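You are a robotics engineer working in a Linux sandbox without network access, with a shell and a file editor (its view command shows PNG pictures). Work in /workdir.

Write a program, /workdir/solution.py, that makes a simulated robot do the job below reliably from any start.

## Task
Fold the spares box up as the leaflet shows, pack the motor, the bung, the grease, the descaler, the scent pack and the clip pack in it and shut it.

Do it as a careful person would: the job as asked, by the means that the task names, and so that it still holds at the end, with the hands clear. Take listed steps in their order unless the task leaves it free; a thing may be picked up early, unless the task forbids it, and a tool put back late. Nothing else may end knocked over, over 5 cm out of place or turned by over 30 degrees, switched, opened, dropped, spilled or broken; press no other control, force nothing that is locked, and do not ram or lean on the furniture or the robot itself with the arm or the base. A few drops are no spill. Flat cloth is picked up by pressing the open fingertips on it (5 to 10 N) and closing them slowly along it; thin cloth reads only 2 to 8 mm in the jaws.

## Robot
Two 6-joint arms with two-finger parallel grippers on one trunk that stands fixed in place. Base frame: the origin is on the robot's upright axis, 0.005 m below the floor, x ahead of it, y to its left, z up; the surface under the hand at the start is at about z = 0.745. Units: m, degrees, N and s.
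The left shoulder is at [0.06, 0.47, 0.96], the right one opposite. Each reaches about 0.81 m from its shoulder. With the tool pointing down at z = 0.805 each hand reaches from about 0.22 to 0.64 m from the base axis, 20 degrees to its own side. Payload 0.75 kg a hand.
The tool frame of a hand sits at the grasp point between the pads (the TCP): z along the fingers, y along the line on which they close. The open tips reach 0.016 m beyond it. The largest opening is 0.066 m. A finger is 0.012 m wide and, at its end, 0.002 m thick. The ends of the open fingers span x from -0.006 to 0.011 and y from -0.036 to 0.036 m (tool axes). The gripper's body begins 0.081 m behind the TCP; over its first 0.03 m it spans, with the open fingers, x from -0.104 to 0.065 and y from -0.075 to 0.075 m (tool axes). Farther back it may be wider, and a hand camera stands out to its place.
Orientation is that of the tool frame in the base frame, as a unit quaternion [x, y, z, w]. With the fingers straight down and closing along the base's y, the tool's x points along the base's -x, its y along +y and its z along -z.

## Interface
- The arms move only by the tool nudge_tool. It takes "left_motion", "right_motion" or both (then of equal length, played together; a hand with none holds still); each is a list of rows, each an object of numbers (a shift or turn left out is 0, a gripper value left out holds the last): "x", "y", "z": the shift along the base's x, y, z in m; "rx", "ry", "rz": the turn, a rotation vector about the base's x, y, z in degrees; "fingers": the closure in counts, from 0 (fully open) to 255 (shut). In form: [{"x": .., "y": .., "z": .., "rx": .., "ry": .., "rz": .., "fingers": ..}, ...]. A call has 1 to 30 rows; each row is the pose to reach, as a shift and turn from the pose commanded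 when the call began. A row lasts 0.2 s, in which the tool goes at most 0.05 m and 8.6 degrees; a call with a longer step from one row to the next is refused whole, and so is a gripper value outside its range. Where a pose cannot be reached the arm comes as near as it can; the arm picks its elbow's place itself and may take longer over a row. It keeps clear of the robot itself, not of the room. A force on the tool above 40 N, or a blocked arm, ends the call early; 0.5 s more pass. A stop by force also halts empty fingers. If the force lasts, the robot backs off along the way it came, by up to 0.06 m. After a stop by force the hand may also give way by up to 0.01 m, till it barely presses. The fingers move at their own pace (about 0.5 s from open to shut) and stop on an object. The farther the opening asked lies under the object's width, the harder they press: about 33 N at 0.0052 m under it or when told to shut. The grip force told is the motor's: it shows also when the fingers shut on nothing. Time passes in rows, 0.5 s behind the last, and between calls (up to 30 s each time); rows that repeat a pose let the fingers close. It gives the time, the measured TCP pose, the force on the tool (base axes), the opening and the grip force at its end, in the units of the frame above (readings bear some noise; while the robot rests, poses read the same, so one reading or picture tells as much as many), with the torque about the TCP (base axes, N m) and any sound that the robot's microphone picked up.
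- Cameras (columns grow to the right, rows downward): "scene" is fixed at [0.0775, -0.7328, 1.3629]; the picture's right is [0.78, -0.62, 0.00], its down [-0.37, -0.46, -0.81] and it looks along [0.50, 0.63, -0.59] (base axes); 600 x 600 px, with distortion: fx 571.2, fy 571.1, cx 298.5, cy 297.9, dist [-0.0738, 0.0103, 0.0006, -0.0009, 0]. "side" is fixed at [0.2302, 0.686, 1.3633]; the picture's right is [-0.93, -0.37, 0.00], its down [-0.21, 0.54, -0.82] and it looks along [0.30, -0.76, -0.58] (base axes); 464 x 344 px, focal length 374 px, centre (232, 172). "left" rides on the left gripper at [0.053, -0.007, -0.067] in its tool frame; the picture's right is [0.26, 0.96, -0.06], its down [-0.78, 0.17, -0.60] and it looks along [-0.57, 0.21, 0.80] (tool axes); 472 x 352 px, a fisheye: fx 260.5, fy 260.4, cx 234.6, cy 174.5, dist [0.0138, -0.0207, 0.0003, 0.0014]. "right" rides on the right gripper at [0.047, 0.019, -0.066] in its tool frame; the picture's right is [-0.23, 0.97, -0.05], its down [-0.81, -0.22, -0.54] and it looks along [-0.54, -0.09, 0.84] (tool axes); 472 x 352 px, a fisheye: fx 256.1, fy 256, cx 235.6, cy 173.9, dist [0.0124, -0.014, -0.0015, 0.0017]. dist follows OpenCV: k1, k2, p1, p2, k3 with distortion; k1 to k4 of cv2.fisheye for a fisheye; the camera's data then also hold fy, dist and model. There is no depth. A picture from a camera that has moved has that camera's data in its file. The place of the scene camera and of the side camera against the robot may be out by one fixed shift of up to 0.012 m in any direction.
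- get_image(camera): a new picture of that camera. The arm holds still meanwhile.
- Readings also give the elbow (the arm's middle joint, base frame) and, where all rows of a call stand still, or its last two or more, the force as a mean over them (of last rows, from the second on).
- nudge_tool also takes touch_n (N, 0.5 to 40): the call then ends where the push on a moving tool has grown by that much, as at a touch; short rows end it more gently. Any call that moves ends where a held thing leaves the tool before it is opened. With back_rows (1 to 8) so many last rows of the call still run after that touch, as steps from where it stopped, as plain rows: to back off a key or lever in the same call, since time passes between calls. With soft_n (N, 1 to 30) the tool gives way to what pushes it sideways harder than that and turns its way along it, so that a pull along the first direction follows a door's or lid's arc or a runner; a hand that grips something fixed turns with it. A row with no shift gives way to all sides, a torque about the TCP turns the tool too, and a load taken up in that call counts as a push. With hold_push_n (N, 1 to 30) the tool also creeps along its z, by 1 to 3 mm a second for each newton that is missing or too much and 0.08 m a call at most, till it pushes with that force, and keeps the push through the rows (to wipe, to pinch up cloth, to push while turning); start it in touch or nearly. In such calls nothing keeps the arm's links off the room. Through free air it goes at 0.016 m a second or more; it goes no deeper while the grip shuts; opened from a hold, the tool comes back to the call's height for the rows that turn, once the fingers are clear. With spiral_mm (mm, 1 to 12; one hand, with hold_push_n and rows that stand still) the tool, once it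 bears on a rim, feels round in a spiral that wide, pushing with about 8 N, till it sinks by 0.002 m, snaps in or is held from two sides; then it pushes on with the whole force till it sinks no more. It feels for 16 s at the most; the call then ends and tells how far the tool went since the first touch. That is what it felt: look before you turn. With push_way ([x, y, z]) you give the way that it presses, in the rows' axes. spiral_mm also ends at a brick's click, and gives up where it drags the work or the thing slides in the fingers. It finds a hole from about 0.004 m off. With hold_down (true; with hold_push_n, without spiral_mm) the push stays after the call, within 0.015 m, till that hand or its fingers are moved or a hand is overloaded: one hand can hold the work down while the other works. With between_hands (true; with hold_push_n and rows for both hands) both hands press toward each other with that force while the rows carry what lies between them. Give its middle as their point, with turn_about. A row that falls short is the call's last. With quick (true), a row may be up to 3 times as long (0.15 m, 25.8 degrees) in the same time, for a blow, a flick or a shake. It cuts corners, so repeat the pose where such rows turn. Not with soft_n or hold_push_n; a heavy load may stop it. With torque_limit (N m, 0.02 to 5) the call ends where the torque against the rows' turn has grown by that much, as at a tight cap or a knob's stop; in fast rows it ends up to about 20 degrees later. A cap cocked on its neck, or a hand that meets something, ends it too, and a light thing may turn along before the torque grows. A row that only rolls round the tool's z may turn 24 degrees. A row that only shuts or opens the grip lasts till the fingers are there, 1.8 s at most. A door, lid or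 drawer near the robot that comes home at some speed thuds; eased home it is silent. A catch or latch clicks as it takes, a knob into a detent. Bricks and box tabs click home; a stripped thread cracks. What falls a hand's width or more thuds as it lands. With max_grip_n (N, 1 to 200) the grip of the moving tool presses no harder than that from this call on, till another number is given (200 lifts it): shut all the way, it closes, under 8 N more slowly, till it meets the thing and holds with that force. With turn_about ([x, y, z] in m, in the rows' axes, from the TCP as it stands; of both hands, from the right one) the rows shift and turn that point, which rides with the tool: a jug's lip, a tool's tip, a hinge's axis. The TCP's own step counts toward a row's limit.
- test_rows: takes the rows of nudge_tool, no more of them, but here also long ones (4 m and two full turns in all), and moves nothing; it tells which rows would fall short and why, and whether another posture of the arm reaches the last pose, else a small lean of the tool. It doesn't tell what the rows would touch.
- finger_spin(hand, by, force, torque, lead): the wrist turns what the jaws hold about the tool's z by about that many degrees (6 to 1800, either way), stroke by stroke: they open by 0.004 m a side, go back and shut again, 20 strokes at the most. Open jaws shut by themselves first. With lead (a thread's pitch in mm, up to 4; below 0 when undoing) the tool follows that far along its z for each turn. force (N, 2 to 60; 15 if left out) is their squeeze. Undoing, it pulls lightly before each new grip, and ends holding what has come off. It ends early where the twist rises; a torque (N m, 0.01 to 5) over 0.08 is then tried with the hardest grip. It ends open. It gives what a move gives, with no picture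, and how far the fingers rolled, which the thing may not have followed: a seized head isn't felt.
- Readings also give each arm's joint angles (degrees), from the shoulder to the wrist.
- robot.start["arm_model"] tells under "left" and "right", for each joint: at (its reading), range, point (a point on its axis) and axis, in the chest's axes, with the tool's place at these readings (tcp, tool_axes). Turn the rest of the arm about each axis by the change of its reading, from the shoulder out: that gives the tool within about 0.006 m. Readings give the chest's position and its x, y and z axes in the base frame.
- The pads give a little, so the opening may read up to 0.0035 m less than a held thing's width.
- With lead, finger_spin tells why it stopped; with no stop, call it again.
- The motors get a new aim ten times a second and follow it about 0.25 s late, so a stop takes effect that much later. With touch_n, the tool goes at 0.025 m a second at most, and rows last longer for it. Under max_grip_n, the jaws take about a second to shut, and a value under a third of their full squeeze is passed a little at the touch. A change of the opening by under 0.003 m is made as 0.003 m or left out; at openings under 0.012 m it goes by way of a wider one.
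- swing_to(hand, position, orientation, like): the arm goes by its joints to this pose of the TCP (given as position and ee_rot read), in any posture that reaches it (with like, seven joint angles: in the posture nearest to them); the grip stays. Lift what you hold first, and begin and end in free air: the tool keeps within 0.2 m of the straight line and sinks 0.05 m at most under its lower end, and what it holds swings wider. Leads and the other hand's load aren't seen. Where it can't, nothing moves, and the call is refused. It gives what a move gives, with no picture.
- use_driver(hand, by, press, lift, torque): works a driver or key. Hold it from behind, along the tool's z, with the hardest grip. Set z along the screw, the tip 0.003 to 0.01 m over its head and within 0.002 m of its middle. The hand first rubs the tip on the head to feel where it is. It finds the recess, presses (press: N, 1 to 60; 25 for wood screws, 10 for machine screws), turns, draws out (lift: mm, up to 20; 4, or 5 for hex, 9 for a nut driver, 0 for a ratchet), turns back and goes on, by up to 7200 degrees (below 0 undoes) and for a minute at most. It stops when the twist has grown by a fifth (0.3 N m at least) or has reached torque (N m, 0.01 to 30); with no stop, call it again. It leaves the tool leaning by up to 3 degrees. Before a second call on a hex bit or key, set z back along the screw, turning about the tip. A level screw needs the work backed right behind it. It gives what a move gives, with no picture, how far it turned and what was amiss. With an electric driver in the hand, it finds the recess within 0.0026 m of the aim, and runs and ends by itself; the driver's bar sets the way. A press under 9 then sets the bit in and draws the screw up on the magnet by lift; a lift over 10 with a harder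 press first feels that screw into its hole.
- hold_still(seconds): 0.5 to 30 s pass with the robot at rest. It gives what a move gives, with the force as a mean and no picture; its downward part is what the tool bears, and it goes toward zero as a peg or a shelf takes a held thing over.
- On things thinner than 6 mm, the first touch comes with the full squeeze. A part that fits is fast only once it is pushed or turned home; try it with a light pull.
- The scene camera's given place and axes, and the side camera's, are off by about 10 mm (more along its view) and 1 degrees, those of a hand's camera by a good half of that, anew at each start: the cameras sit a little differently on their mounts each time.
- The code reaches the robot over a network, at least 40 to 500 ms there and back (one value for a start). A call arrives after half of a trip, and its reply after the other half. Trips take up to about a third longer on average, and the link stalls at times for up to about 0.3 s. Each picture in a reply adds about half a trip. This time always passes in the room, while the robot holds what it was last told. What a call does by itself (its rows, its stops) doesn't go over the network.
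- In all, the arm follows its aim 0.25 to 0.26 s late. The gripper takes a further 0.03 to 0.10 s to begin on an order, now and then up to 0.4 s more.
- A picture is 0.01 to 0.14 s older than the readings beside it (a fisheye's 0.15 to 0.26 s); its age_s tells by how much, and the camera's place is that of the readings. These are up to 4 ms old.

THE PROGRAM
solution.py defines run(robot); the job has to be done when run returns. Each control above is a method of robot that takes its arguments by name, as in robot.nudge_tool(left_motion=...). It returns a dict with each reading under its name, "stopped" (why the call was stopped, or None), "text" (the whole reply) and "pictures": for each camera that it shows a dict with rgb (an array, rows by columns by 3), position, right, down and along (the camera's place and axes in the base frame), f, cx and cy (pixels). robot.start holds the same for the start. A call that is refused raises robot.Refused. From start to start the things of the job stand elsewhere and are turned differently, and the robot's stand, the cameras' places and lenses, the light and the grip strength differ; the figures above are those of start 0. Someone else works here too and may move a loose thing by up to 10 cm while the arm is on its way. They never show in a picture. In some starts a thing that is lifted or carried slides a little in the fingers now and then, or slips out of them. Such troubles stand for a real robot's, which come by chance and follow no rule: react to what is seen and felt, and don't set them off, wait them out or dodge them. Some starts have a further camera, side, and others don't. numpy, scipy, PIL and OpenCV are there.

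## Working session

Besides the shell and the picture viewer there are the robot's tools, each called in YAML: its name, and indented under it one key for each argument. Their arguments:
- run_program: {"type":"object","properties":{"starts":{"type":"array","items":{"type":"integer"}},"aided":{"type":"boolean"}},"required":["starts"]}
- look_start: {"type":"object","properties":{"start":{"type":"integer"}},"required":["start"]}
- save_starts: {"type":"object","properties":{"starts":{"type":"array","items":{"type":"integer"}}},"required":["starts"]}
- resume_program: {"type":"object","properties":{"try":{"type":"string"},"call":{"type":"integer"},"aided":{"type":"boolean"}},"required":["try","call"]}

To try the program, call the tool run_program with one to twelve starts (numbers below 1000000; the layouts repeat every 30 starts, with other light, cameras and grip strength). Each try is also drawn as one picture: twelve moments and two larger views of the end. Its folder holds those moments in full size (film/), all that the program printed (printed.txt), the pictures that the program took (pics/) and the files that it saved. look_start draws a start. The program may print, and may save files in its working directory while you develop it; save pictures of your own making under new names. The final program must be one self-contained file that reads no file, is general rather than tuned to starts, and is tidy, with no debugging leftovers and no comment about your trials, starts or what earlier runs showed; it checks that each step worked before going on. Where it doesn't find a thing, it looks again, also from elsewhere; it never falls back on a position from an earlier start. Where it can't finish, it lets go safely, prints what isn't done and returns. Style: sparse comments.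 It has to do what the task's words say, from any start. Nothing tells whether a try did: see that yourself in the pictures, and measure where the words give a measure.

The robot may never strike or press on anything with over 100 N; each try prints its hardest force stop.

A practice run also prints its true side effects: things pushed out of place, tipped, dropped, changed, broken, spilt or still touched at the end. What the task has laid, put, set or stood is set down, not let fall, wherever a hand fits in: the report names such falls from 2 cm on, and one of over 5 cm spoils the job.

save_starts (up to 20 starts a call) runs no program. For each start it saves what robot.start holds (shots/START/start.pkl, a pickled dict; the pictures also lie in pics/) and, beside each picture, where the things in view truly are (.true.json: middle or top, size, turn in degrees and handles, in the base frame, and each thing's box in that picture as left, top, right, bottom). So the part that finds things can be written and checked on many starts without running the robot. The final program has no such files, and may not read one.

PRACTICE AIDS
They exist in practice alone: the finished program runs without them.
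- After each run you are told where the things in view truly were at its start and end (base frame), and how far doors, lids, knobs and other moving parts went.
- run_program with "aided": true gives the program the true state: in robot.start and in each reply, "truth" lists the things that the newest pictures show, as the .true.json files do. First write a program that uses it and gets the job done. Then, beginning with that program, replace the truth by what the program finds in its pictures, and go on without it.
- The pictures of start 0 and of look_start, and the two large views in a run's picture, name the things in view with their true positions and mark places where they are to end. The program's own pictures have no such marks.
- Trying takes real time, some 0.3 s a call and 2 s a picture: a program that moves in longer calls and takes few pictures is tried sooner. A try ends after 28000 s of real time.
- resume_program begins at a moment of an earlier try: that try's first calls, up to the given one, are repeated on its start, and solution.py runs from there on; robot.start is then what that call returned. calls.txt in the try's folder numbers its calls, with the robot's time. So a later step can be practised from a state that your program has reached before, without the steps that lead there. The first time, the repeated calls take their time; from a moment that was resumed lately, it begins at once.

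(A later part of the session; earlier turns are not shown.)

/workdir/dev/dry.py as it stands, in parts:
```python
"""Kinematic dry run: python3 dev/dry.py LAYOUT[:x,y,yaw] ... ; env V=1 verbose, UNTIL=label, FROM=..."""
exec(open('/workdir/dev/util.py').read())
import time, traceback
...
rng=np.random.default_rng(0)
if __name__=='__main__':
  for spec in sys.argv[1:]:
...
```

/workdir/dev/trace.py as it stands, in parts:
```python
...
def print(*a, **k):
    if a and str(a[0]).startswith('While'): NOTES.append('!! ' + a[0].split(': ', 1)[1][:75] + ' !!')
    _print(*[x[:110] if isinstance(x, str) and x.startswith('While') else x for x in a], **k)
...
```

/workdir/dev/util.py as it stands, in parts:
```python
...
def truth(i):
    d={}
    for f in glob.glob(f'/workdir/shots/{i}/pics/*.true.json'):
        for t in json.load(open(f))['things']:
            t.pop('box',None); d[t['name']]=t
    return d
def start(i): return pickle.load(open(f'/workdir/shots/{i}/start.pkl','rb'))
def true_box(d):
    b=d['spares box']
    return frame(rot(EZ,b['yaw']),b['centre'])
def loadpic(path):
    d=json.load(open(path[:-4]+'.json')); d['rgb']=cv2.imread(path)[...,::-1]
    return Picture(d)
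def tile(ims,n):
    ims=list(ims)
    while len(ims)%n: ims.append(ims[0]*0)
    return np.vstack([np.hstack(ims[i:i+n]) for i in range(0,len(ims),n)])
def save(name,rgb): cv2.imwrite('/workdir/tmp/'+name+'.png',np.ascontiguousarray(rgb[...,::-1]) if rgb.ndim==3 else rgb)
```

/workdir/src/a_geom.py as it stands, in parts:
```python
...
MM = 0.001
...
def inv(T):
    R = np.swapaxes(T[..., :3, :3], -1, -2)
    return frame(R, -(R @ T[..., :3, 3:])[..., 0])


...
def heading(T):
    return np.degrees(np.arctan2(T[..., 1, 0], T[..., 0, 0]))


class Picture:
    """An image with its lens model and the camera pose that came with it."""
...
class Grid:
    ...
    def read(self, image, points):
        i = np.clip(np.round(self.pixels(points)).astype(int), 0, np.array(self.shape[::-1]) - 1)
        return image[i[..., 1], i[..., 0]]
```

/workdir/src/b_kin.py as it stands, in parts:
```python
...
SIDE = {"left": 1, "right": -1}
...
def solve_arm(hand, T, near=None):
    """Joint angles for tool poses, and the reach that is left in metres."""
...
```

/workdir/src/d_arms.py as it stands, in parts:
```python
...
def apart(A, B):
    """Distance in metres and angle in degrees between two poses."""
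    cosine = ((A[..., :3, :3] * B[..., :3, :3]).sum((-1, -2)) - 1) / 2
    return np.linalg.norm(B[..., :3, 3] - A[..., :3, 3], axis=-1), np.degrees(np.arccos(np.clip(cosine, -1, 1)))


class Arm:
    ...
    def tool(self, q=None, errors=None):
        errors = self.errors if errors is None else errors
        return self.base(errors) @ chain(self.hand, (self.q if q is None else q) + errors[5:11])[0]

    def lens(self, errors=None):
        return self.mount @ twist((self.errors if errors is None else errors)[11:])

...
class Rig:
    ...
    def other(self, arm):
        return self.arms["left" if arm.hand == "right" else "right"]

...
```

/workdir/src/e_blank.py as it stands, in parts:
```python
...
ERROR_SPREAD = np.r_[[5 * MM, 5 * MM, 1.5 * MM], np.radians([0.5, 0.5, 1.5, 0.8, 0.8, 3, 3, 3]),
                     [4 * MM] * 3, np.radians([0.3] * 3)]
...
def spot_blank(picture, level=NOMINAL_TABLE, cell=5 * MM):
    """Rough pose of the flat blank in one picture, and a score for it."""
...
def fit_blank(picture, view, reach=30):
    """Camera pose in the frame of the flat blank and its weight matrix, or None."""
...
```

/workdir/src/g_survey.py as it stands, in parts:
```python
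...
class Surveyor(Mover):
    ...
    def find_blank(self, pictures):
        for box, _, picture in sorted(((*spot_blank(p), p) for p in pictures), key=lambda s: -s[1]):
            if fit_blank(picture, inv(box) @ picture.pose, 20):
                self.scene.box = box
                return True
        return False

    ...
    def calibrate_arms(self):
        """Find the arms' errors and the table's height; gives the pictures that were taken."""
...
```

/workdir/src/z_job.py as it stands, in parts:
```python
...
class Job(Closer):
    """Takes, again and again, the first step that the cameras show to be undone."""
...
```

```bash
cd /workdir && cat src/e_blank.py src/g_survey.py && sed -n '/def survey/,$p' src/h_things.py | head -40
```

```text
NOMINAL_TABLE = 0.743
ERROR_SPREAD = np.r_[[5 * MM, 5 * MM, 1.5 * MM], np.radians([0.5, 0.5, 1.5, 0.8, 0.8, 3, 3, 3]),
                     [4 * MM] * 3, np.radians([0.3] * 3)]


def redness(rgb):
    return np.log((rgb[..., 0] + 8) / (rgb[..., 1] + 8))


def dark_parts(rgb):
    """The robot's own black parts, a little enlarged."""
    kernel = np.ones((7, 7), np.uint8)
    return cv2.dilate(cv2.morphologyEx((rgb.max(2) < 45).astype(np.uint8), cv2.MORPH_OPEN, kernel), kernel)


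def card_threshold(rgb):
    """The redness that parts the card from the table."""
    values = np.clip(redness(rgb)[rgb.max(2) > 50] * 160 + 128, 0, 255).astype(np.uint8)
    level = cv2.threshold(values.reshape(1, -1), 0, 255, cv2.THRESH_OTSU)[0]
    return float(np.clip((level - 128) / 160, -0.15, 0.2))


def spot_blank(picture, level=NOMINAL_TABLE, cell=5 * MM):
    """Rough pose of the flat blank in one picture, and a score for it."""
    rgb = blur(picture.rgb, 0.8)
    limit = card_threshold(rgb)
    xs, ys = np.arange(-0.1, 1.0, cell), np.arange(-0.7, 0.7, cell)
    grid = np.stack([*np.meshgrid(xs, ys), np.full((len(ys), len(xs)), level)], -1)
    card = (redness(rgb) > limit) & (rgb[..., 0] > 1.08 * rgb[..., 2])
    vote = (np.where(card, 1, np.where(redness(rgb) < limit, -1, -0.5)) * (dark_parts(rgb) == 0)).astype(np.float32)
    top = sample(vote, picture.project(grid)) * (apply(inv(picture.pose), grid)[..., 2] > 0.05)
    half = int(0.37 / cell)
    shape = np.zeros((2 * half + 1,) * 2, np.uint8)
    for panel in PANELS.values():
        cv2.fillPoly(shape, [np.round(panel[3] / cell + half).astype(np.int32)], 1)
    band = np.ones((9, 9), np.uint8)
    template = (2.0 * shape - cv2.dilate(shape, band) - 0.7 * cv2.erode(shape, band)).astype(np.float32)
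    best = (-1, None)
    for yaw in range(-180, 180, 4):
        rotated = cv2.warpAffine(template, cv2.getRotationMatrix2D((half, half), -yaw, 1), template.shape)
        _, score, _, (i, j) = cv2.minMaxLoc(cv2.matchTemplate(top.astype(np.float32), rotated, cv2.TM_CCORR))
        if score > best[0]:
            best = score, frame(rot(EZ, yaw), [xs[i + half], ys[j + half], level])
    return best[1], best[0] / np.abs(template).sum()


def image_normals(picture, points, normals, tangents, pose):
    uv = picture.project(points, pose)
    along = unit(picture.project(points + tangents * MM, pose) - uv)
    across = np.column_stack([along[:, 1], -along[:, 0]])
    return uv, across * np.sign(((picture.project(points + normals * MM, pose) - uv) * across).sum(1))[:, None]


def peaks(scores, allowed, offsets):
    """Per row the strongest allowed peak: its place and its height."""
    rows = np.arange(len(scores))
    crest = np.zeros_like(allowed)
    crest[:, 1:-1] = (scores[:, 1:-1] >= scores[:, :-2]) & (scores[:, 1:-1] > scores[:, 2:])
    rated = np.where(allowed & crest, scores, 0)
    k = np.clip(rated.argmax(1), 1, scores.shape[1] - 2)
    a, b, c = scores[rows, k - 1], scores[rows, k], scores[rows, k + 1]
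    part = np.clip(0.5 * (a - c) / np.minimum(a - 2 * b + c, -1e-6), -1, 1)
    return offsets[k] + part * (offsets[1] - offsets[0]), rated[rows, k]


def fit_blank(picture, view, reach=30):
    """Camera pose in the frame of the flat blank and its weight matrix, or None."""
    points, normals = OUTLINE
    rgb = blur(picture.rgb, 0.8)
    red, limit = redness(rgb), card_threshold(rgb)
    strength, dark = rgb @ np.float32([1, -0.7, 0]), dark_parts(rgb).astype(np.float32)
    for span in [r for r in (45, 30, 20, 12, 7, 4, 3) if r <= reach]:
        uv, across = image_normals(picture, points, normals, np.cross(normals, EZ), view)
        offsets = np.arange(-span - 3, span + 3.01, 0.5)
        lines = uv[:, None] + across[:, None] * offsets[:, None]
        profile, colour = sample(strength, lines), sample(red, lines)
        allowed = ((colour[:, :-12] > limit) & (colour[:, 12:] < colour[:, :-12] - 0.1)
                   & (sample(dark, lines)[:, 6:-6] < 0.5) & picture.inside(lines[:, 6:-6], 5))
        moved, height = peaks(profile[:, 4:-8] - profile[:, 8:-4], allowed, offsets[6:-6])
        found = height > 6
        if found.sum() < 40:
            return None
        seen = (uv + across * moved[:, None])[found]
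        fit = least_squares(lambda x: ((picture.project(points[found], view @ twist(x)) - seen) * across[found]).sum(1),
                            np.zeros(6), loss="cauchy", f_scale=max(0.5, span / 6), x_scale=[MM] * 3 + [0.004] * 3,
                            max_nfev=15)
        view = view @ twist(fit.x)
    close = np.abs(fit.fun) < 1
    expected = (picture.inside(uv, 5) & (sample(dark, uv) < 0.5)).sum()
    if close.sum() < max(60, 0.55 * expected):
        return None
    spread = 0.7 ** 2 * np.linalg.inv(fit.jac[close].T @ fit.jac[close]) + np.diag([0.25 * MM] * 3 + [0.001] * 3) ** 2
    return view, np.linalg.cholesky(np.linalg.inv(spread)).T


def calibrate(arms, box, sightings):
    """Fit the arms' errors and the blank's pose to (picture, view, weight) sightings."""
    size = len(ERROR_SPREAD)

    def placed(x):
        return box @ frame(rot(EZ, x[-1]), x[-4:-1] * 0.01)

    def misses(x):
        errors = {arm: x[i * size:(i + 1) * size] * ERROR_SPREAD for i, arm in enumerate(arms)}
        lenses = {arm: arm.lens(errors[arm]) for arm in arms}
        bases = {arm: inv(placed(x)) @ arm.base(errors[arm]) for arm in arms}
        rows = []
        for picture, view, weight in sightings:
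            arm = picture.arm
            D = inv(view) @ bases[arm] @ chain(arm.hand, picture.q + errors[arm][5:11])[0] @ lenses[arm]
            rows.append(weight @ np.r_[D[:3, 3], (D[[2, 0, 1], [1, 2, 0]] - D[[1, 2, 0], [2, 0, 1]]) / 2])
        return np.array(rows)

    x = np.concatenate([arm.errors / ERROR_SPREAD for arm in arms] + [np.zeros(4)])
    trust = np.ones((len(sightings), 1))
    for turn in range(5):
        now = misses(x)
        if turn > 1:
            trust = 1 / np.sqrt(1 + (now ** 2).mean(1, keepdims=True) / 6)
        slopes = np.array([((misses(x + 1e-4 * e) - now) * trust).ravel() / 1e-4 for e in np.eye(len(x))]).T
        x = x - np.linalg.lstsq(np.vstack([slopes, np.eye(len(x))[:-4]]), np.r_[(now * trust).ravel(), x[:-4]],
                                rcond=None)[0]
    for i, arm in enumerate(arms):
        arm.errors = x[i * size:(i + 1) * size] * ERROR_SPREAD
    return placed(x), np.sqrt((misses(x) ** 2).mean(1))
TABLE_GRID = Grid((0.1, -0.8), (1.0, 0.8), 3 * MM)
LEAFLET_WIDTH, LEAFLET_HEIGHT, LEAFLET_LEAN = 0.42, 0.3, 18
TINT_WEIGHTS = np.float32([1, 1, 0.25])


def bearing(arm, point):
    d = point - arm.shoulder
    return np.degrees(np.arctan2(d[1], d[0]))


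def tints(picture):
    """Per pixel the logarithms of red over green, of blue over green, and of the brightness."""
    return np.log(blur(picture.rgb, 0.8) + 4) @ np.float32([[1, 0, 1 / 3], [-1, -1, 1 / 3], [0, 1, 1 / 3]])


def unlike(tint, other, weights=TINT_WEIGHTS):
    return np.linalg.norm((tint - other) * weights, axis=-1)


def behind_stand(eye, ways):
    """Whether the robot's stand cuts off these downward lines of sight."""
    return eye[..., 0] + ways[..., 0] * np.maximum(eye[..., 2] - STAND_TOP, 0) / np.maximum(-ways[..., 2], 1e-3) < STAND_FRONT


def mosaic(pictures, images, points):
    """The mean of the images at points on the table, in favour of near and steep views, and its weight."""
    total, weights = 0, 1e-6
    for picture, image in zip(pictures, images):
        uv, ways = picture.project(points), points - picture.pose[:3, 3]
        clear = (sample(picture.clear, uv) > 0.99) & ~behind_stand(picture.pose[:3, 3], ways)
        weight = (clear * ways[..., 2] ** 4 / (ways ** 2).sum(-1) ** 3)[..., None]
        total, weights = total + weight * sample(image, uv), weights + weight
    return (total / weights).astype(np.float32), weights[..., 0]


def background(tint, tone, usable, sigma):
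    """The table's tint at each pixel, followed outward from where it is like that tone."""
    for limit in (0.2, 0.1, 0.1, 0.1):
        plain = ((unlike(tint, tone) < limit) * usable)[..., None]
        tone = (blur(tint * plain, sigma) + 0.01 * tone) / (blur(plain, sigma)[..., None] + 0.01)
    return tone


def rectangle_depth(grid, level, core):
    """How far each cell lies within the rectangle round the core at whose sides the level falls most."""
    slopes = np.nan_to_num(np.dstack(np.gradient(level)[::-1]))
    steep = (np.linalg.norm(slopes, axis=-1) > 0.03) & grown(core, 4)
    cells, slopes, core = grid.xy[steep], slopes[steep], grid.xy[core][::20]

    def side(yaw):
        way = rot(EZ, yaw)[:2, 0]
        places = np.percentile(core @ way, 3) + np.arange(-0.2, 0.02, grid.cell)
        rise = ndimage.gaussian_filter1d(np.histogram(cells @ way, places, weights=slopes @ way)[0], 1)
        return rise.max(), way, places[rise.argmax()] + grid.cell / 2

    sides = max(([side(yaw + k * 90) for k in range(4)] for yaw in np.arange(-45, 45, 0.5)), key=lambda s: sum(r for r, _, _ in s))
    return np.min([grid.xy @ way - place for _, way, place in sides], 0)


class Surveyor(Mover):
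    """Finds the blank, calibrates the arms and cameras on it, and maps the table."""

    def find_blank(self, pictures):
        for box, _, picture in sorted(((*spot_blank(p), p) for p in pictures), key=lambda s: -s[1]):
            if fit_blank(picture, inv(box) @ picture.pose, 20):
                self.scene.box = box
                return True
        return False

    def calibration_views(self, arm, count):
        """Varied postures from which the hand camera sees much of the blank's outline."""
        lens, options = arm.camera, []
        outline = apply(self.scene.box, OUTLINE[0])
        for _ in range(6000):
            target = apply(self.scene.box, [0, 0.06, 0]) + self.random.normal(0, [0.04, 0.07, 0])
            R = pointing(bearing(arm, target) + self.random.uniform(-80, 80), self.random.uniform(0, 55),
                         self.random.uniform(-180, 180))
            sight = R @ unit([-0.72, 0, 0.7])
            if sight[2] > -0.5:
                continue
            eye = target + sight * self.random.uniform(0.17, 0.3) / sight[2]
            T = frame(R, eye - R @ arm.mount[:3, 3])
            q, spare = arm.solve(T)
            if posture_margin(q, spare) < 0.4 or abs(q[3]) > 1.5 or T[2, 3] < self.scene.table + 0.1:
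                continue
            uv = lens.project(outline, T @ arm.mount)
            free = lens.inside(uv, 15) & ((uv[:, 1] < 0.8 * lens.c[1]) | (abs(uv[:, 0] - lens.c[0]) < lens.w / 6))
            if (free & ~behind_stand(eye, outline - eye)).sum() > 140 and self.clearance(arm, [q], MAX_OPENING)[0] > 0.05:
                options.append(q)
            if len(options) >= 80:
                break
        if len(options) < count:
            raise Trouble("the box cannot be viewed")
        options, scale = np.array(options), np.array([2, 2, 2, 1, 1.5, 0.6])
        chosen = [options[np.argmax([arm.tool(q)[2, 3] - arm.tool(q)[2, 2] * 0.2 for q in options])]]
        while len(chosen) < count:
            chosen.append(options[np.min([np.linalg.norm((options - q) * scale, axis=1) for q in chosen], 0).argmax()])
        views = [chosen.pop(0)]
        while chosen:
            views.append(chosen.pop(int(np.argmin([np.abs(q - views[-1]).max() for q in chosen]))))
        return views

    def calibrate_arms(self):
        """Find the arms' errors and the table's height; gives the pictures that were taken."""
        sightings, pictures, arms = [], [], list(self.arms.values())
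        for arm in arms:
            self.park(self.other(arm))
            own = 0
            for q in self.calibration_views(arm, 11):
                self.travel(arm, arm.tool(q), MAX_OPENING)
                picture = self.look(arm)
                pictures.append(picture)
                fit = fit_blank(picture, inv(self.scene.box) @ picture.pose, 20) if own else None
                fit = fit or fit_blank(picture, inv(spot_blank(picture)[0]) @ picture.pose)
                fit = fit or fit_blank(picture, inv(self.scene.box) @ picture.pose, 45)
                if fit:
                    sightings.append((picture, *fit))
                    own += 1
                    if own in (1, 3, 6):
                        self.scene.box = calibrate(arms, self.scene.box, sightings)[0]
            if own < 7:
                raise Trouble("the %s camera did not make out the flat box" % arm.hand)
        self.scene.box, misses = calibrate(arms, self.scene.box, sightings)
        if np.sort(misses)[-3] > 3 or max(abs(arm.errors / ERROR_SPREAD).max() for arm in arms) > 4.5:
            raise Trouble("the views of the flat box do not agree")
        self.scene.table = self.scene.box[2, 3] - HALF_CARD * MM
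        for picture in pictures:
            picture.pose = picture.arm.tool(picture.q) @ picture.arm.lens()
        return pictures

    def shown(self, arm, poses, points):
        """For each tool pose, the share of the points that neither the fingers nor the other arm hide."""
        lenses = poses @ arm.lens()
        clear = sample(np.float32(arm.clear), arm.camera.pixels(apply(inv(lenses), points)))
        lines = points + np.multiply.outer([0.1, 0.25, 0.4, 0.6], lenses[:, None, :3, 3] - points)
        return (clear * (ball_gaps(lines, 0.01, *self.beside(arm)) > 0).all(0)).mean(1)

    def view(self, arm, target, distance, merit=lambda sights: -4 * sights[:, 2], wanted=None):
        """A picture of the target and the wanted points from about that far; merit rates the lines of sight."""
        eye = arm.lens()[:3, 3]
        sights = ORIENTATIONS @ unit(TIP + 0.008 * EZ - eye)
        R, sights = ORIENTATIONS[sights[:, 2] < -0.5], sights[sights[:, 2] < -0.5]
        R, sights, spans = np.tile(R, (2, 1, 1)), np.tile(sights, (2, 1)), np.repeat([1, 1.25], len(R))
        eyes = target - sights * distance * spans[:, None]
        poses = frame(R, eyes - R @ eye)
        q, spare = arm.solve(poses)
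        scores = (merit(sights) - 2.5 * spans - 0.5 * np.abs((q - arm.q) * [2, 2, 2, 1, 1, 1]).max(1) - 0.15 * q[:, 3] ** 2
                  - 100 * (posture_margin(q, spare) < 0.4) - 30 * np.maximum(0, STAND_FRONT - eyes[:, 0]))
        best = np.argsort(-scores)[:500]
        scores = scores[best] + 100 * np.minimum(self.clearance(arm, q[best], MAX_OPENING), 0.05)
        if wanted is not None:
            scores += 5 * self.shown(arm, poses[best], wanted)
        self.travel(arm, poses[best[scores.argmax()]], MAX_OPENING)
        return self.look(arm)

    def overview(self, thorough=False):
        pictures, spots = [], [(0.6, 0.12), (0.6, 0.42), (0.36, 0.42)] + [(0.38, 0.12)] * thorough
        for arm in reversed(self.arms.values()):
            self.park(self.other(arm))
            for spot in self.random.normal(spots, 0.015):
                pictures.append(self.view(arm, np.append(spot * [1, SIDE[arm.hand]], self.scene.table), 0.33))
        return pictures

    def learn_colours(self, arm, pictures):
        """How card and table look to this hand's camera, and which of its pixels the open fingers hide."""
        images, tones = [tints(p) for p in pictures], []
        for out in (-0.012, 0.015):
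            points = apply(self.scene.box, OUTLINE[0] + out * OUTLINE[1])
            points = points[points[:, 0] > np.percentile(points[:, 0], 40)]
            seen = np.vstack([sample(image, p.project(points)) for p, image in zip(pictures, images)])
            tones.append(np.median(seen[seen[:, 2] > np.percentile(seen[:, 2], 80) - 0.5], 0))
        arm.card, arm.table = tones
        shown = np.sum([np.min([unlike(image, tone, [1, 1, 0.2]) for tone in tones], 0) < 0.1 for image in images], 0)
        dark = np.median([image[..., 2] for image in images], 0) < arm.card[2] - 0.35
        hidden = patches(grown(grown((shown == 0) & dark, -1), 3), 400)
        arm.clear = patches(~grown(hidden, 3), hidden.size / 4)

    def develop(self, picture):
        """Add the tints, and the pixels that no arm hides."""
        picture.tint, picture.clear = tints(picture), picture.arm.clear.astype(np.float32)
        centres, radii = arm_balls(self.other(picture.arm), *picture.other)
        local = apply(inv(picture.pose), centres)
        sizes = picture.f[0] * np.arctan((radii + 8 * MM) / np.linalg.norm(local, axis=1)) * 1.15
        for uv, size in zip(picture.pixels(local)[local[:, 2] > 0], sizes[local[:, 2] > 0]):
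            cv2.circle(picture.clear, (int(uv[0]), int(uv[1])), int(size) + 1, 0, -1)
        return picture

    def map_table(self, pictures):
        """Find the table's outline and the leaflet that stands on it."""
        grid = TABLE_GRID
        gains = {arm: np.float32([0.4 / (arm.card - arm.table)[0]] * 2 + [1]) for arm in self.arms.values()}
        top, weight = mosaic(pictures, [(p.tint - p.arm.table) * gains[p.arm] for p in pictures], grid.points(self.scene.table))
        seen = (weight > 0.02) & (self.scene.gaps(grid.points(self.scene.table), np.zeros(1), only=PANELS) > 6 * MM)
        green = patches(grown(grown((unlike(top, 0, [1, 0.7, 0.1]) < 0.11) & seen, -2), 2), 4000)
        if not green.any():
            raise Trouble("the table was not made out")
        level = np.clip(1 - unlike(top, 0, [1, 0.6, 0.2]) / 0.35, 0, 1)
        self.scene.inland = rectangle_depth(grid, np.where(seen, level, np.nan), green)
        white = np.float32(np.clip(top[..., 0] / 0.15 - 0.3, 0, 1) * (seen & (top[..., 2] > 0) & (self.scene.inland > 0.02)))
        beyond = grid.xy[..., 0] > self.scene.box[0, 3]
        patch, best = Grid((-0.27, -0.27), (0.271, 0.271), grid.cell), (0.5, None)
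        for yaw in range(-40, 41, 2):
            x, y = np.moveaxis(patch.xy @ rot(EZ, yaw)[:2, :2], -1, 0)
            foot, around = ((x > -m) & (x < 0.05) & (abs(y) < LEAFLET_WIDTH / 2 + m) for m in (0, 0.03))
            around &= ~foot
            scores = cv2.filter2D(white, -1, foot / foot.sum() - around / around.sum()) * beyond
            if scores.max() > best[0]:
                best = scores.max(), flat(*grid.xy.reshape(-1, 2)[scores.argmax()], self.scene.table, yaw)
        if best[1] is not None:
            half = LEAFLET_WIDTH / 2 + 0.01
            self.scene.blocks = {"leaflet": (best[1] @ frame(rot(EY, LEAFLET_LEAN)), [-0.004, -half, 0],
                                             [0.35, half, LEAFLET_HEIGHT])}
    def survey(self, pictures):
        if not self.find_blank(pictures) and not self.find_blank(self.overview(thorough=True)):
            raise Trouble("the flat box was not found")
        pictures = self.calibrate_arms() + self.overview()
        for arm in self.arms.values():
            self.learn_colours(arm, [p for p in pictures if p.arm is arm])
        self.map_table([self.develop(p) for p in pictures])
        self.find_things(pictures)

    def still_there(self, arm, thing):
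        """Whether the open hand's camera shows the thing at its place."""
        picture = self.develop(self.look(arm))
        seen = grown(thing_mask(picture, thing), -2) & (picture.clear > 0)
        return seen.sum() < 200 or (strangeness(picture, self.scene)[seen, 0] > 0.12).mean() > 0.5

    def search(self):
        for arm in self.arms.values():
            self.let_go(arm)
        self.find_things([self.develop(p) for p in self.overview()])
```

```bash
cd /workdir && python3 - <<'P'
import glob,cv2,numpy as np
ims=[]
for r,n in (('087_start125',8),('087_start126',8)):
    pics=sorted(glob.glob('runs/%s/pics/*.png'%r),key=lambda p:int(p.split('/')[-1].split('_')[0]))
    print(r,[p.split('/')[-1][:-4] for p in pics[:22]])
    pics=[p for p in pics if not p.split('/')[-1].startswith('000')]
    pics=pics[-n:] if '125' in r else pics[:n]
    for p in pics:
        a=cv2.resize(cv2.imread(p),(330,246),interpolation=cv2.INTER_AREA); cv2.putText(a,r[-3:]+' '+p.split('/')[-1][:-4],(4,16),0,.5,(0,255,255),1); ims.append(a)
cv2.imwrite('tmp/c125.png',np.vstack([np.hstack(ims[i:i+4]) for i in range(0,16,4)]))
P
```

```text
087_start125 ['000_scene', '000_left', '000_right', '000_side', '004_left', '007_left', '010_left', '013_left', '015_left', '018_left', '021_left', '025_left', '028_left', '031_left', '034_left', '040_right', '042_right', '045_right', '047_right']
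087_start126 ['000_scene', '000_left', '000_right', '000_side', '004_left', '007_left', '009_left', '012_left', '015_left', '017_left', '020_left', '022_left', '027_left', '029_left', '033_left', '038_right', '041_right', '044_right', '046_right', '049_right', '052_right', '054_right']
```

View /workdir/tmp/c125.png

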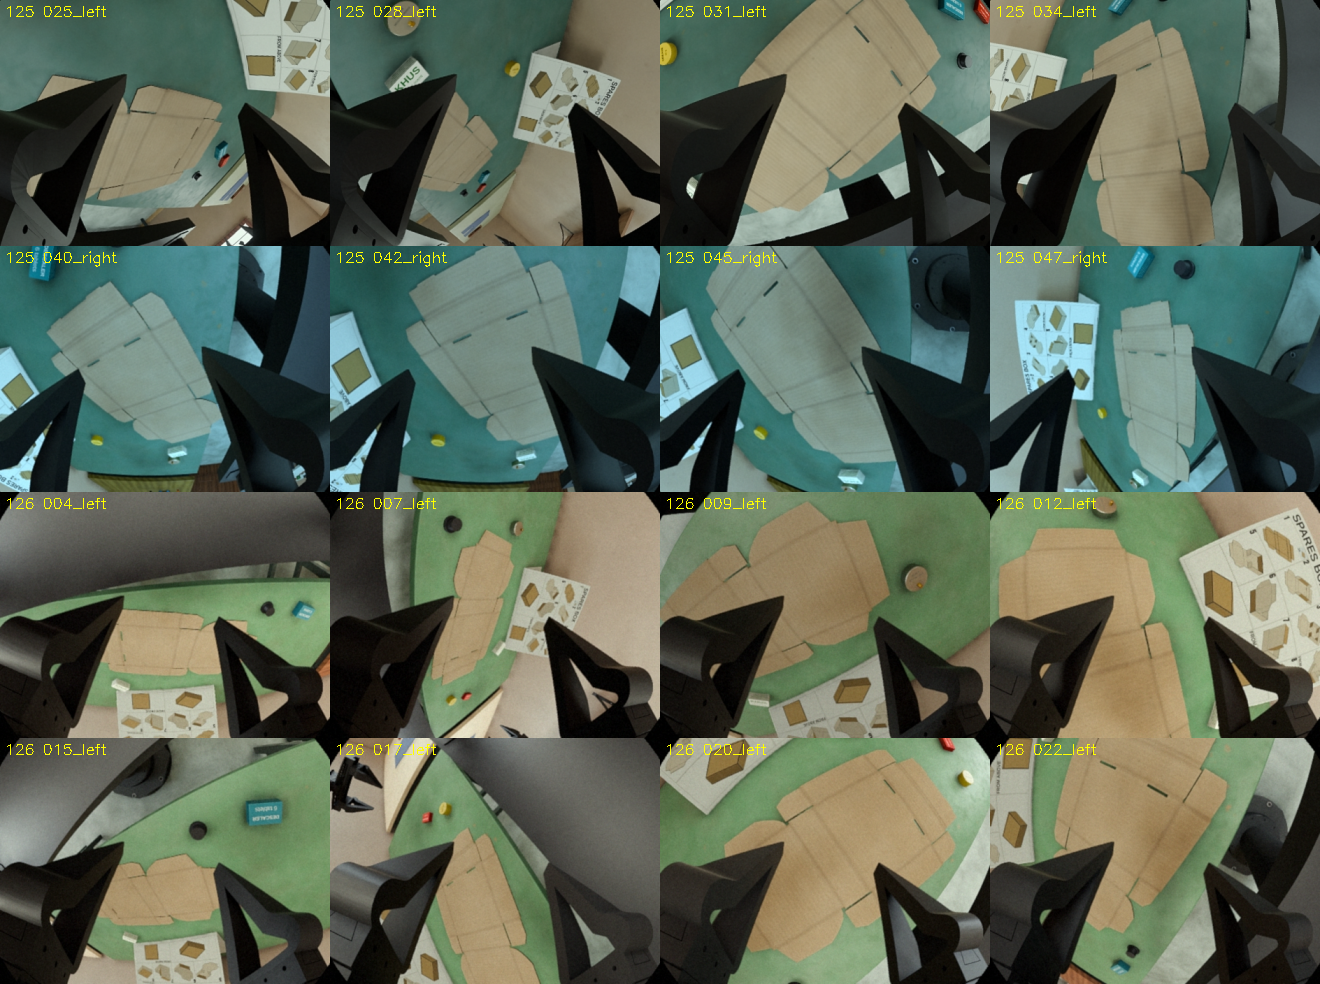

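save_starts:
  starts: [114,125,126,200,201,202,203,204,205,206,207,208,209,210,211,212,213,214,215,216]

```text
shots/114: start.pkl, pics/000_scene.true.json, pics/000_right.true.json, pics/000_left.true.json, pics/000_side.true.json
shots/125: start.pkl, pics/000_scene.true.json, pics/000_right.true.json, pics/000_left.true.json, pics/000_side.true.json
shots/126: start.pkl, pics/000_scene.true.json, pics/000_right.true.json, pics/000_left.true.json, pics/000_side.true.json
shots/200: start.pkl, pics/000_scene.true.json, pics/000_right.true.json, pics/000_left.true.json, pics/000_side.true.json
shots/201: start.pkl, pics/000_scene.true.json, pics/000_right.true.json, pics/000_left.true.json, pics/000_side.true.json
shots/202: start.pkl, pics/000_scene.true.json, pics/000_right.true.json, pics/000_left.true.json, pics/000_side.true.json
shots/203: start.pkl, pics/000_scene.true.json, pics/000_right.true.json, pics/000_left.true.json, pics/000_side.true.json
shots/204: start.pkl, pics/000_scene.true.json, pics/000_right.true.json, pics/000_left.true.json, pics/000_side.true.json
shots/205: start.pkl, pics/000_scene.true.json, pics/000_right.true.json, pics/000_left.true.json, pics/000_side.true.json
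shots/206: start.pkl, pics/000_scene.true.json, pics/000_right.true.json, pics/000_left.true.json, pics/000_side.true.json
shots/207: start.pkl, pics/000_scene.true.json, pics/000_right.true.json, pics/000_left.true.json, pics/000_side.true.json
shots/208: start.pkl, pics/000_scene.true.json, pics/000_right.true.json, pics/000_left.true.json, pics/000_side.true.json
shots/209: start.pkl, pics/000_scene.true.json, pics/000_right.true.json, pics/000_left.true.json, pics/000_side.true.json
shots/210: start.pkl, pics/000_scene.true.json, pics/000_right.true.json, pics/000_left.true.json, pics/000_side.true.json
shots/211: start.pkl, pics/000_scene.true.json, pics/000_right.true.json, pics/000_left.true.json, pics/000_side.true.json
shots/212: start.pkl, pics/000_scene.true.json, pics/000_right.true.json, pics/000_left.true.json, pics/000_side.true.json
shots/213: start.pkl, pics/000_scene.true.json, pics/000_right.true.json, pics/000_left.true.json, pics/000_side.true.json
shots/214: start.pkl, pics/000_scene.true.json, pics/000_right.true.json, pics/000_left.true.json, pics/000_side.true.json
shots/215: start.pkl, pics/000_scene.true.json, pics/000_right.true.json, pics/000_left.true.json, pics/000_side.true.json
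shots/216: start.pkl, pics/000_scene.true.json, pics/000_right.true.json, pics/000_left.true.json, pics/000_side.true.json
```

```bash
cd /workdir && cat dev/util.py | head -40; sed -n '/^class Picture/,/^class Grid/p' src/a_geom.py; grep -n "rgb\|redness\|dark_parts\|\.card\b\|\.table\b.*tint\|arm\.table" src/[f-z]*.py | cut -c1-190
```

```text
import sys,json,glob,pickle,os
sys.path.insert(0,'/workdir/src')
for _f in sorted(glob.glob('/workdir/src/[a-z]_*.py')):
    exec(compile(open(_f).read(),_f,'exec'))
np.set_printoptions(precision=3,suppress=True,linewidth=200)
def truth(i):
    d={}
    for f in glob.glob(f'/workdir/shots/{i}/pics/*.true.json'):
        for t in json.load(open(f))['things']:
            t.pop('box',None); d[t['name']]=t
    return d
def start(i): return pickle.load(open(f'/workdir/shots/{i}/start.pkl','rb'))
def true_box(d):
    b=d['spares box']
    return frame(rot(EZ,b['yaw']),b['centre'])
def loadpic(path):
    d=json.load(open(path[:-4]+'.json')); d['rgb']=cv2.imread(path)[...,::-1]
    return Picture(d)
def tile(ims,n):
    ims=list(ims)
    while len(ims)%n: ims.append(ims[0]*0)
    return np.vstack([np.hstack(ims[i:i+n]) for i in range(0,len(ims),n)])
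def save(name,rgb): cv2.imwrite('/workdir/tmp/'+name+'.png',np.ascontiguousarray(rgb[...,::-1]) if rgb.ndim==3 else rgb)
class Picture:
    """An image with its lens model and the camera pose that came with it."""

    def __init__(self, data):
        self.rgb = np.ascontiguousarray(data["rgb"], np.uint8)
        self.h, self.w = self.rgb.shape[:2]
        self.f = np.array([data["f"], data.get("fy", data["f"])], float)
        self.c = np.array([data["cx"], data["cy"]], float)
        self.fisheye = data.get("model") == "fisheye"
        self.k = np.zeros(5)
        if data.get("dist") is not None:
            self.k[:len(data["dist"])] = data["dist"]
        u, _, vt = np.linalg.svd(np.column_stack([data["right"], data["down"], data["along"]]))
        self.pose = frame(u @ vt, data["position"])

    def _distort(self, xy):
        k1, k2, p1, p2, k3 = self.k
        x, y = xy[..., 0], xy[..., 1]
        r2 = np.minimum(x * x + y * y, 2.0)
        g = 1 + r2 * (k1 + r2 * (k2 + r2 * k3))
        return np.stack([x * g + 2 * p1 * x * y + p2 * (r2 + 2 * x * x),
                         y * g + p1 * (r2 + 2 * y * y) + 2 * p2 * x * y], -1)

    def _bend(self, t):
        k, t2 = self.k, np.minimum(t * t, 2.0)
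        return 1 + t2 * (k[0] + t2 * (k[1] + t2 * (k[2] + t2 * k[3])))

    def pixels(self, local):
        """Pixels of points given in the camera's own frame."""
        if self.fisheye:
            r = np.maximum(np.hypot(local[..., 0], local[..., 1]), 1e-9)
            t = np.arctan2(r, local[..., 2])
            xy = local[..., :2] * (t * self._bend(t) / r)[..., None]
        else:
            xy = self._distort(local[..., :2] / np.maximum(local[..., 2:], 1e-3))
        return xy * self.f + self.c

    def rays(self, uv):
        """Unit rays of pixels in the camera's own frame."""
        xy = (np.asarray(uv, float) - self.c) / self.f
        if self.fisheye:
            r = np.maximum(np.hypot(xy[..., 0], xy[..., 1]), 1e-9)
            t = r
            for _ in range(6):
                t = r / self._bend(t)
            return np.concatenate([xy * (np.sin(t) / r)[..., None], np.cos(t)[..., None]], -1)
        g = xy
        for _ in range(8):
            g = g + xy - self._distort(g)
        return unit(np.concatenate([g, np.ones_like(g[..., :1])], -1))

    def project(self, points, pose=None):
        return self.pixels(apply(inv(self.pose if pose is None else pose), points))

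    def inside(self, uv, margin=2):
        return ((uv[..., 0] >= margin) & (uv[..., 0] <= self.w - 1 - margin)
                & (uv[..., 1] >= margin) & (uv[..., 1] <= self.h - 1 - margin))


def sample(image, uv):
    uv = np.asarray(uv, np.float32)
    grid = uv if uv.ndim == 3 else uv.reshape(-1, 1, 2)
    out = cv2.remap(image, grid[..., 0], grid[..., 1], cv2.INTER_LINEAR, borderMode=cv2.BORDER_CONSTANT) if uv.size else uv
    return out.reshape(uv.shape[:-1] + image.shape[2:])


def blur(image, sigma):
    return cv2.GaussianBlur(np.asarray(image, np.float32), (0, 0), sigma)


def grown(mask, steps):
    """The mask enlarged by so many pixels, or shrunk for a negative number."""
    kernel = cv2.getStructuringElement(cv2.MORPH_ELLIPSE, (2 * abs(steps) + 1,) * 2)
    return (cv2.dilate if steps > 0 else cv2.erode)(mask.astype(np.uint8), kernel) > 0


def patches(mask, least):
    """The connected parts of a mask that have at least so many pixels."""
    labels, _ = ndimage.label(mask)
    return (np.bincount(labels.ravel()) >= least)[labels] & mask


def hull_mask(shape, pixels):
    hull = cv2.convexHull(np.round(np.asarray(pixels) * 16).astype(np.int32))
    return cv2.fillConvexPoly(np.zeros(shape, np.uint8), hull, 1, shift=4) > 0


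class Grid:
src/g_survey.py:13:    return np.log(blur(picture.rgb, 0.8) + 4) @ np.float32([[1, 0, 1 / 3], [-1, -1, 1 / 3], [0, 1, 1 / 3]])
src/g_survey.py:172:        arm.card, arm.table = tones
src/g_survey.py:174:        dark = np.median([image[..., 2] for image in images], 0) < arm.card[2] - 0.35
src/g_survey.py:191:        gains = {arm: np.float32([0.4 / (arm.card - arm.table)[0]] * 2 + [1]) for arm in self.arms.values()}
src/g_survey.py:192:        top, weight = mosaic(pictures, [(p.tint - p.arm.table) * gains[p.arm] for p in pictures], grid.points(self.scene.table))
src/h_things.py:36:    local = background(tint[::4, ::4], arm.table, picture.clear[::4, ::4], 7)
src/h_things.py:38:    shaded = arm.card + np.clip(tint[..., 2:] - arm.card[2], -0.6, 0.1) * np.float32([-0.3, 0.35, 1])
src/h_things.py:40:    return np.dstack([np.minimum(strange, 1), tint - arm.card]).astype(np.float32)
src/h_things.py:139:        tint = np.clip(sample(tints(picture), picture.project(grid.points(top[2]))) - arm.card, *STRONGEST_TINTS)
src/i_track.py:53:        card = np.clip((picture.tint[..., 0] - arm.table[0]) / (arm.card[0] - arm.table[0]), 0, 1.1)
src/i_track.py:59:        self.layers = np.dstack([card, np.log(blur(picture.rgb.mean(2), 0.6) + 15), clear]).astype(np.float32)
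src/i_track.py:62:        exposed = (picture.rgb.max(2) < 252) & (blur(picture.rgb.max(2), 2) > 14)
```

```bash
cd /workdir && cat > dev/cal.py <<'P'
"""Replay the calibration of a run from its pictures: python3 dev/cal.py RUNDIR [skip]"""
exec(open('/workdir/dev/util.py').read())
np.set_printoptions(precision=1,suppress=True,linewidth=220)
def replay(d,skip=0,verbose=True):
    s=int(d.split('start')[-1])
    class Fake: start=globals()['start'](s)
    job=Job(Fake); pics=[p for p in sorted(glob.glob(d+'/pics/*.png'),key=lambda p:int(p.split('/')[-1].split('_')[0])) if '/000_' not in p][skip:skip+22]
    queue={h:[p for p in pics if h in p.split('/')[-1]] for h in SIDE}
    def look(arm):
        p=loadpic(queue[arm.hand].pop(0)); p.arm=arm; p.q=solve_arm(arm.hand,p.pose@inv(arm.mount),None)[0]
        if hasattr(arm,'gains'): p.rgb=balanced(p.rgb,arm.gains)
        p.other=(job.other(arm).q,0.066); p.pose=arm.tool(p.q)@arm.lens(); return p
    job.look=look; job.park=job.travel=lambda *a,**k:None; job.calibration_views=lambda arm,n:[arm.q]*len(queue[arm.hand])
    print(d[-12:],'found',job.find_blank([Picture(x) for x in Fake.start['pictures'].values()]))
    return job
if __name__=='__main__':
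    _c=calibrate
    def calibrate(arms,box,s):
        b,m=_c(arms,box,s); print(len(s),b[:3,3]/MM,'%.1f'%heading(b),m); return b,m
    d=glob.glob('/workdir/runs/*'+sys.argv[1])[-1]; job=replay(d,int(sys.argv[2]) if sys.argv[2:] else 0)
    try: job.calibrate_arms()
    except Trouble as t: print(t)
    for a in job.arms.values(): print(a.errors/ERROR_SPREAD)
    print(true_box(truth(int(d.split('start')[-1])))[:3,3]/MM)
P
export OMP_NUM_THREADS=1; python3 dev/cal.py start126; python3 dev/cal.py start126 22 | tail -5;  python3 dev/cal.py start114
```

```text
087_start126 found True
1 [442.1 -88.3 727. ] -17.2 [0.]
3 [440.8 -78.3 730.7] -15.3 [0.6 0.7 1.5]
6 [434.8 -69.5 739.4] -15.3 [ 0.9  0.4  1.3  0.6 13.8  1.5]
12 [431.  -72.4 740.6] -15.6 [ 0.6  0.6  1.7  1.1 13.3  1.3  1.1  0.8  0.5  0.8  1.1  0. ]
14 [431.1 -73.7 740.7] -15.6 [ 0.6  0.6  1.7  1.1 13.3  1.3  1.1  0.8  0.5  0.8  1.1  0.3  0.7  0.3]
17 [433.5 -73.4 739.9] -15.4 [ 0.7  0.5  1.7  1.1 13.3  1.3  1.1  0.8  0.6  0.8  1.1  0.8  0.9  1.   1.   0.7  1. ]
22 [434.  -73.  739.7] -15.3 [ 0.7  0.5  1.7  1.1 13.3  1.3  1.1  0.8  0.6  0.8  1.1  1.4  1.1  1.2  1.1  0.8  0.7  1.8  1.1  1.   0.7  1.5]
the views of the flat box do not agree
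[ 0.2 -0.6 -0.6  0.2  0.2 -0.1 -0.6  0.8  0.6  0.5 -0.6  0.6 -0.3 -4.9  0.  -0.4 -0.4]
[-0.2  0.6  0.6 -1.1  1.4  1.3 -1.  -0.1 -1.7 -0.1 -0.9 -1.4 -1.4 -0.7 -1.1  0.2  0.2]
[436. -74. 741.]
22 [433.6 -72.5 740.4] -15.3 [0.6 1.2 1.3 0.4 0.8 0.8 0.8 1.3 0.9 0.8 0.6 0.9 0.6 1.3 1.2 0.8 1.  0.8 1.8 1.7 1.3 1.4]
the views of the flat box do not agree
[ 0.3 -0.7 -0.1  0.4  0.3 -0.1 -0.7  0.8  0.6  0.5 -0.7  0.6 -0.3 -5.2 -0.  -0.4 -0.4]
[-0.3  0.7  0.1 -1.   1.3  1.3 -0.8 -0.3 -1.7 -0.  -0.9 -1.6 -1.  -1.  -0.8  0.3  0.4]
[436. -74. 741.]
086_start114 found True
1 [-345.2  352.5  804.9] -9.8 [0.]
3 [-753.8  165.8  812.2] 162.8 [ 532.1  931.8 1045.5]
6 [123.7 394.8 763.6] 174.9 [301.5  86.5 339.7 350.8 364.3 127.8]
11 [209.6 176.4 744. ] 170.5 [175.2 297.8 358.6 521.1 538.1 132.6 574.8 703.5 666.7 576.3  43.7]
the right camera did not make out the flat box
[ 0.1 -2.5  0.1 -0.  -0.3 -4.  -0.3 -1.  -2.2 -0.  -0.6  0.2  1.8  2.1 -0.   0.1  0. ]
[-0.1  2.5 -0.1 -0.5 -0.   4.2  0.7 -0.6  1.7 -3.4 -1.6 -0.4  0.8  1.8  0.   0.1 -0.1]
[ 437. -119.  742.]
```

```bash
cd /workdir && cat > tmp/t.py <<'P'
exec(open('/workdir/dev/util.py').read())
s=start(114); ims=[]
for k,x in s['pictures'].items():
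    p=Picture(x); b,sc=spot_blank(p); f=b is not None and fit_blank(p,inv(b)@p.pose,20)
    print(k,'%.2f'%sc,b[:3,3],heading(b),f and apart(b@f[0],p.pose))
    ims.append(cv2.resize(p.rgb,(330,246)))
pics=sorted(glob.glob('runs/086_start114/pics/*.png'),key=lambda p:int(p.split('/')[-1].split('_')[0]))[4:]
for p in pics[:4]+pics[11:15]: ims.append(cv2.resize(loadpic(p).rgb,(330,246)))
save('c114',tile(ims,4))
P
python3 tmp/t.py; ls shots | sort -n | tr '\n' ' '; ls -d runs/0[678]*_start* | tr '\n' ' '
```

```text
scene 0.65 [ 0.415 -0.065  0.743] -8.0 (np.float64(0.0646797989656776), np.float64(1.870744394370441))
right 0.06 [ 0.585 -0.31   0.743] 176.0 None
left 0.50 [ 0.46  -0.135  0.743] -8.0 (np.float64(0.023459636174389335), np.float64(4.250189657622562))
side 0.85 [ 0.43  -0.12   0.743] -8.0 (np.float64(0.029194614544806756), np.float64(2.221380224678548))
0 1 2 3 4 5 6 7 8 9 10 11 12 13 14 15 16 17 18 19 20 21 22 23 24 25 26 27 28 29 114 125 126 200 201 202 203 204 205 206 207 208 209 210 211 212 213 214 215 216 runs/060_start0 runs/060_start2 runs/061_start11 runs/061_start16 runs/062_start11 runs/062_start16 runs/063_start16 runs/064_start16 runs/065_start16 runs/066_start11 runs/066_start2 runs/067_start31 runs/067_start37 runs/067_start42 runs/067_start47 runs/067_start53 runs/067_start55 runs/068_start33 runs/068_start34 runs/068_start35 runs/068_start36 runs/068_start38 runs/068_start39 runs/068_start40 runs/068_start43 runs/070_start44 runs/070_start45 runs/070_start48 runs/070_start49 runs/070_start50 runs/070_start51 runs/071_start52 runs/071_start54 runs/071_start56 runs/071_start57 runs/071_start58 runs/071_start59 runs/071_start66 runs/071_start75 runs/072_start66 runs/073_start64 runs/073_start67 runs/073_start69 runs/073_start72 runs/073_start81 runs/073_start87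 runs/073_start89 runs/073_start96 runs/074_start96 runs/075_start96 runs/076_start96 runs/077_start96 runs/078_start96 runs/079_start96 runs/080_start96 runs/081_start96 runs/082_start96 runs/083_start100 runs/083_start101 runs/083_start102 runs/083_start103 runs/083_start104 runs/083_start97 runs/083_start98 runs/083_start99 runs/084_start103 runs/085_start105 runs/085_start106 runs/085_start107 runs/085_start108 runs/085_start109 runs/085_start110 runs/085_start111 runs/085_start112 runs/086_start113 runs/086_start114 runs/086_start115 runs/086_start116 runs/086_start117 runs/086_start118 runs/086_start119 runs/086_start120 runs/087_start121 runs/087_start122 runs/087_start123 runs/087_start124 runs/087_start125 runs/087_start126 runs/087_start127 runs/087_start133 
```

View /workdir/tmp/c114.png

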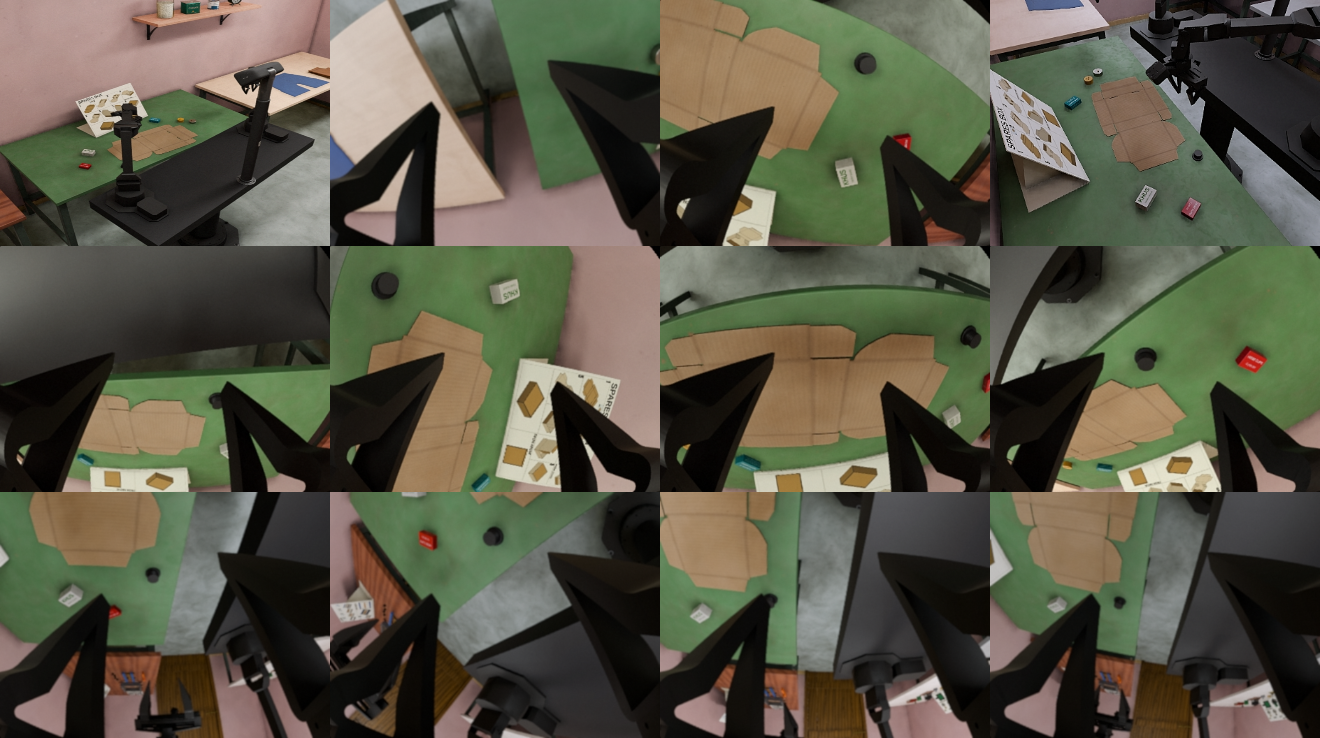

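save_starts:
  starts: [96,97,98,99,100,101,102,103,104,105,106,107,108,109,110,111,112,113,115,116]

```text
shots/96: start.pkl, pics/000_scene.true.json, pics/000_right.true.json, pics/000_left.true.json, pics/000_side.true.json
shots/97: start.pkl, pics/000_scene.true.json, pics/000_right.true.json, pics/000_left.true.json, pics/000_side.true.json
shots/98: start.pkl, pics/000_scene.true.json, pics/000_right.true.json, pics/000_left.true.json, pics/000_side.true.json
shots/99: start.pkl, pics/000_scene.true.json, pics/000_right.true.json, pics/000_left.true.json, pics/000_side.true.json
shots/100: start.pkl, pics/000_scene.true.json, pics/000_right.true.json, pics/000_left.true.json, pics/000_side.true.json
shots/101: start.pkl, pics/000_scene.true.json, pics/000_right.true.json, pics/000_left.true.json, pics/000_side.true.json
shots/102: start.pkl, pics/000_scene.true.json, pics/000_right.true.json, pics/000_left.true.json, pics/000_side.true.json
shots/103: start.pkl, pics/000_scene.true.json, pics/000_right.true.json, pics/000_left.true.json, pics/000_side.true.json
shots/104: start.pkl, pics/000_scene.true.json, pics/000_right.true.json, pics/000_left.true.json, pics/000_side.true.json
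shots/105: start.pkl, pics/000_scene.true.json, pics/000_right.true.json, pics/000_left.true.json, pics/000_side.true.json
shots/106: start.pkl, pics/000_scene.true.json, pics/000_right.true.json, pics/000_left.true.json, pics/000_side.true.json
shots/107: start.pkl, pics/000_scene.true.json, pics/000_right.true.json, pics/000_left.true.json, pics/000_side.true.json
shots/108: start.pkl, pics/000_scene.true.json, pics/000_right.true.json, pics/000_left.true.json, pics/000_side.true.json
shots/109: start.pkl, pics/000_scene.true.json, pics/000_right.true.json, pics/000_left.true.json, pics/000_side.true.json
shots/110: start.pkl, pics/000_scene.true.json, pics/000_right.true.json, pics/000_left.true.json, pics/000_side.true.json
shots/111: start.pkl, pics/000_scene.true.json, pics/000_right.true.json, pics/000_left.true.json, pics/000_side.true.json
shots/112: start.pkl, pics/000_scene.true.json, pics/000_right.true.json, pics/000_left.true.json, pics/000_side.true.json
shots/113: start.pkl, pics/000_scene.true.json, pics/000_right.true.json, pics/000_left.true.json, pics/000_side.true.json
shots/115: start.pkl, pics/000_scene.true.json, pics/000_right.true.json, pics/000_left.true.json, pics/000_side.true.json
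shots/116: start.pkl, pics/000_scene.true.json, pics/000_right.true.json, pics/000_left.true.json, pics/000_side.true.json
```

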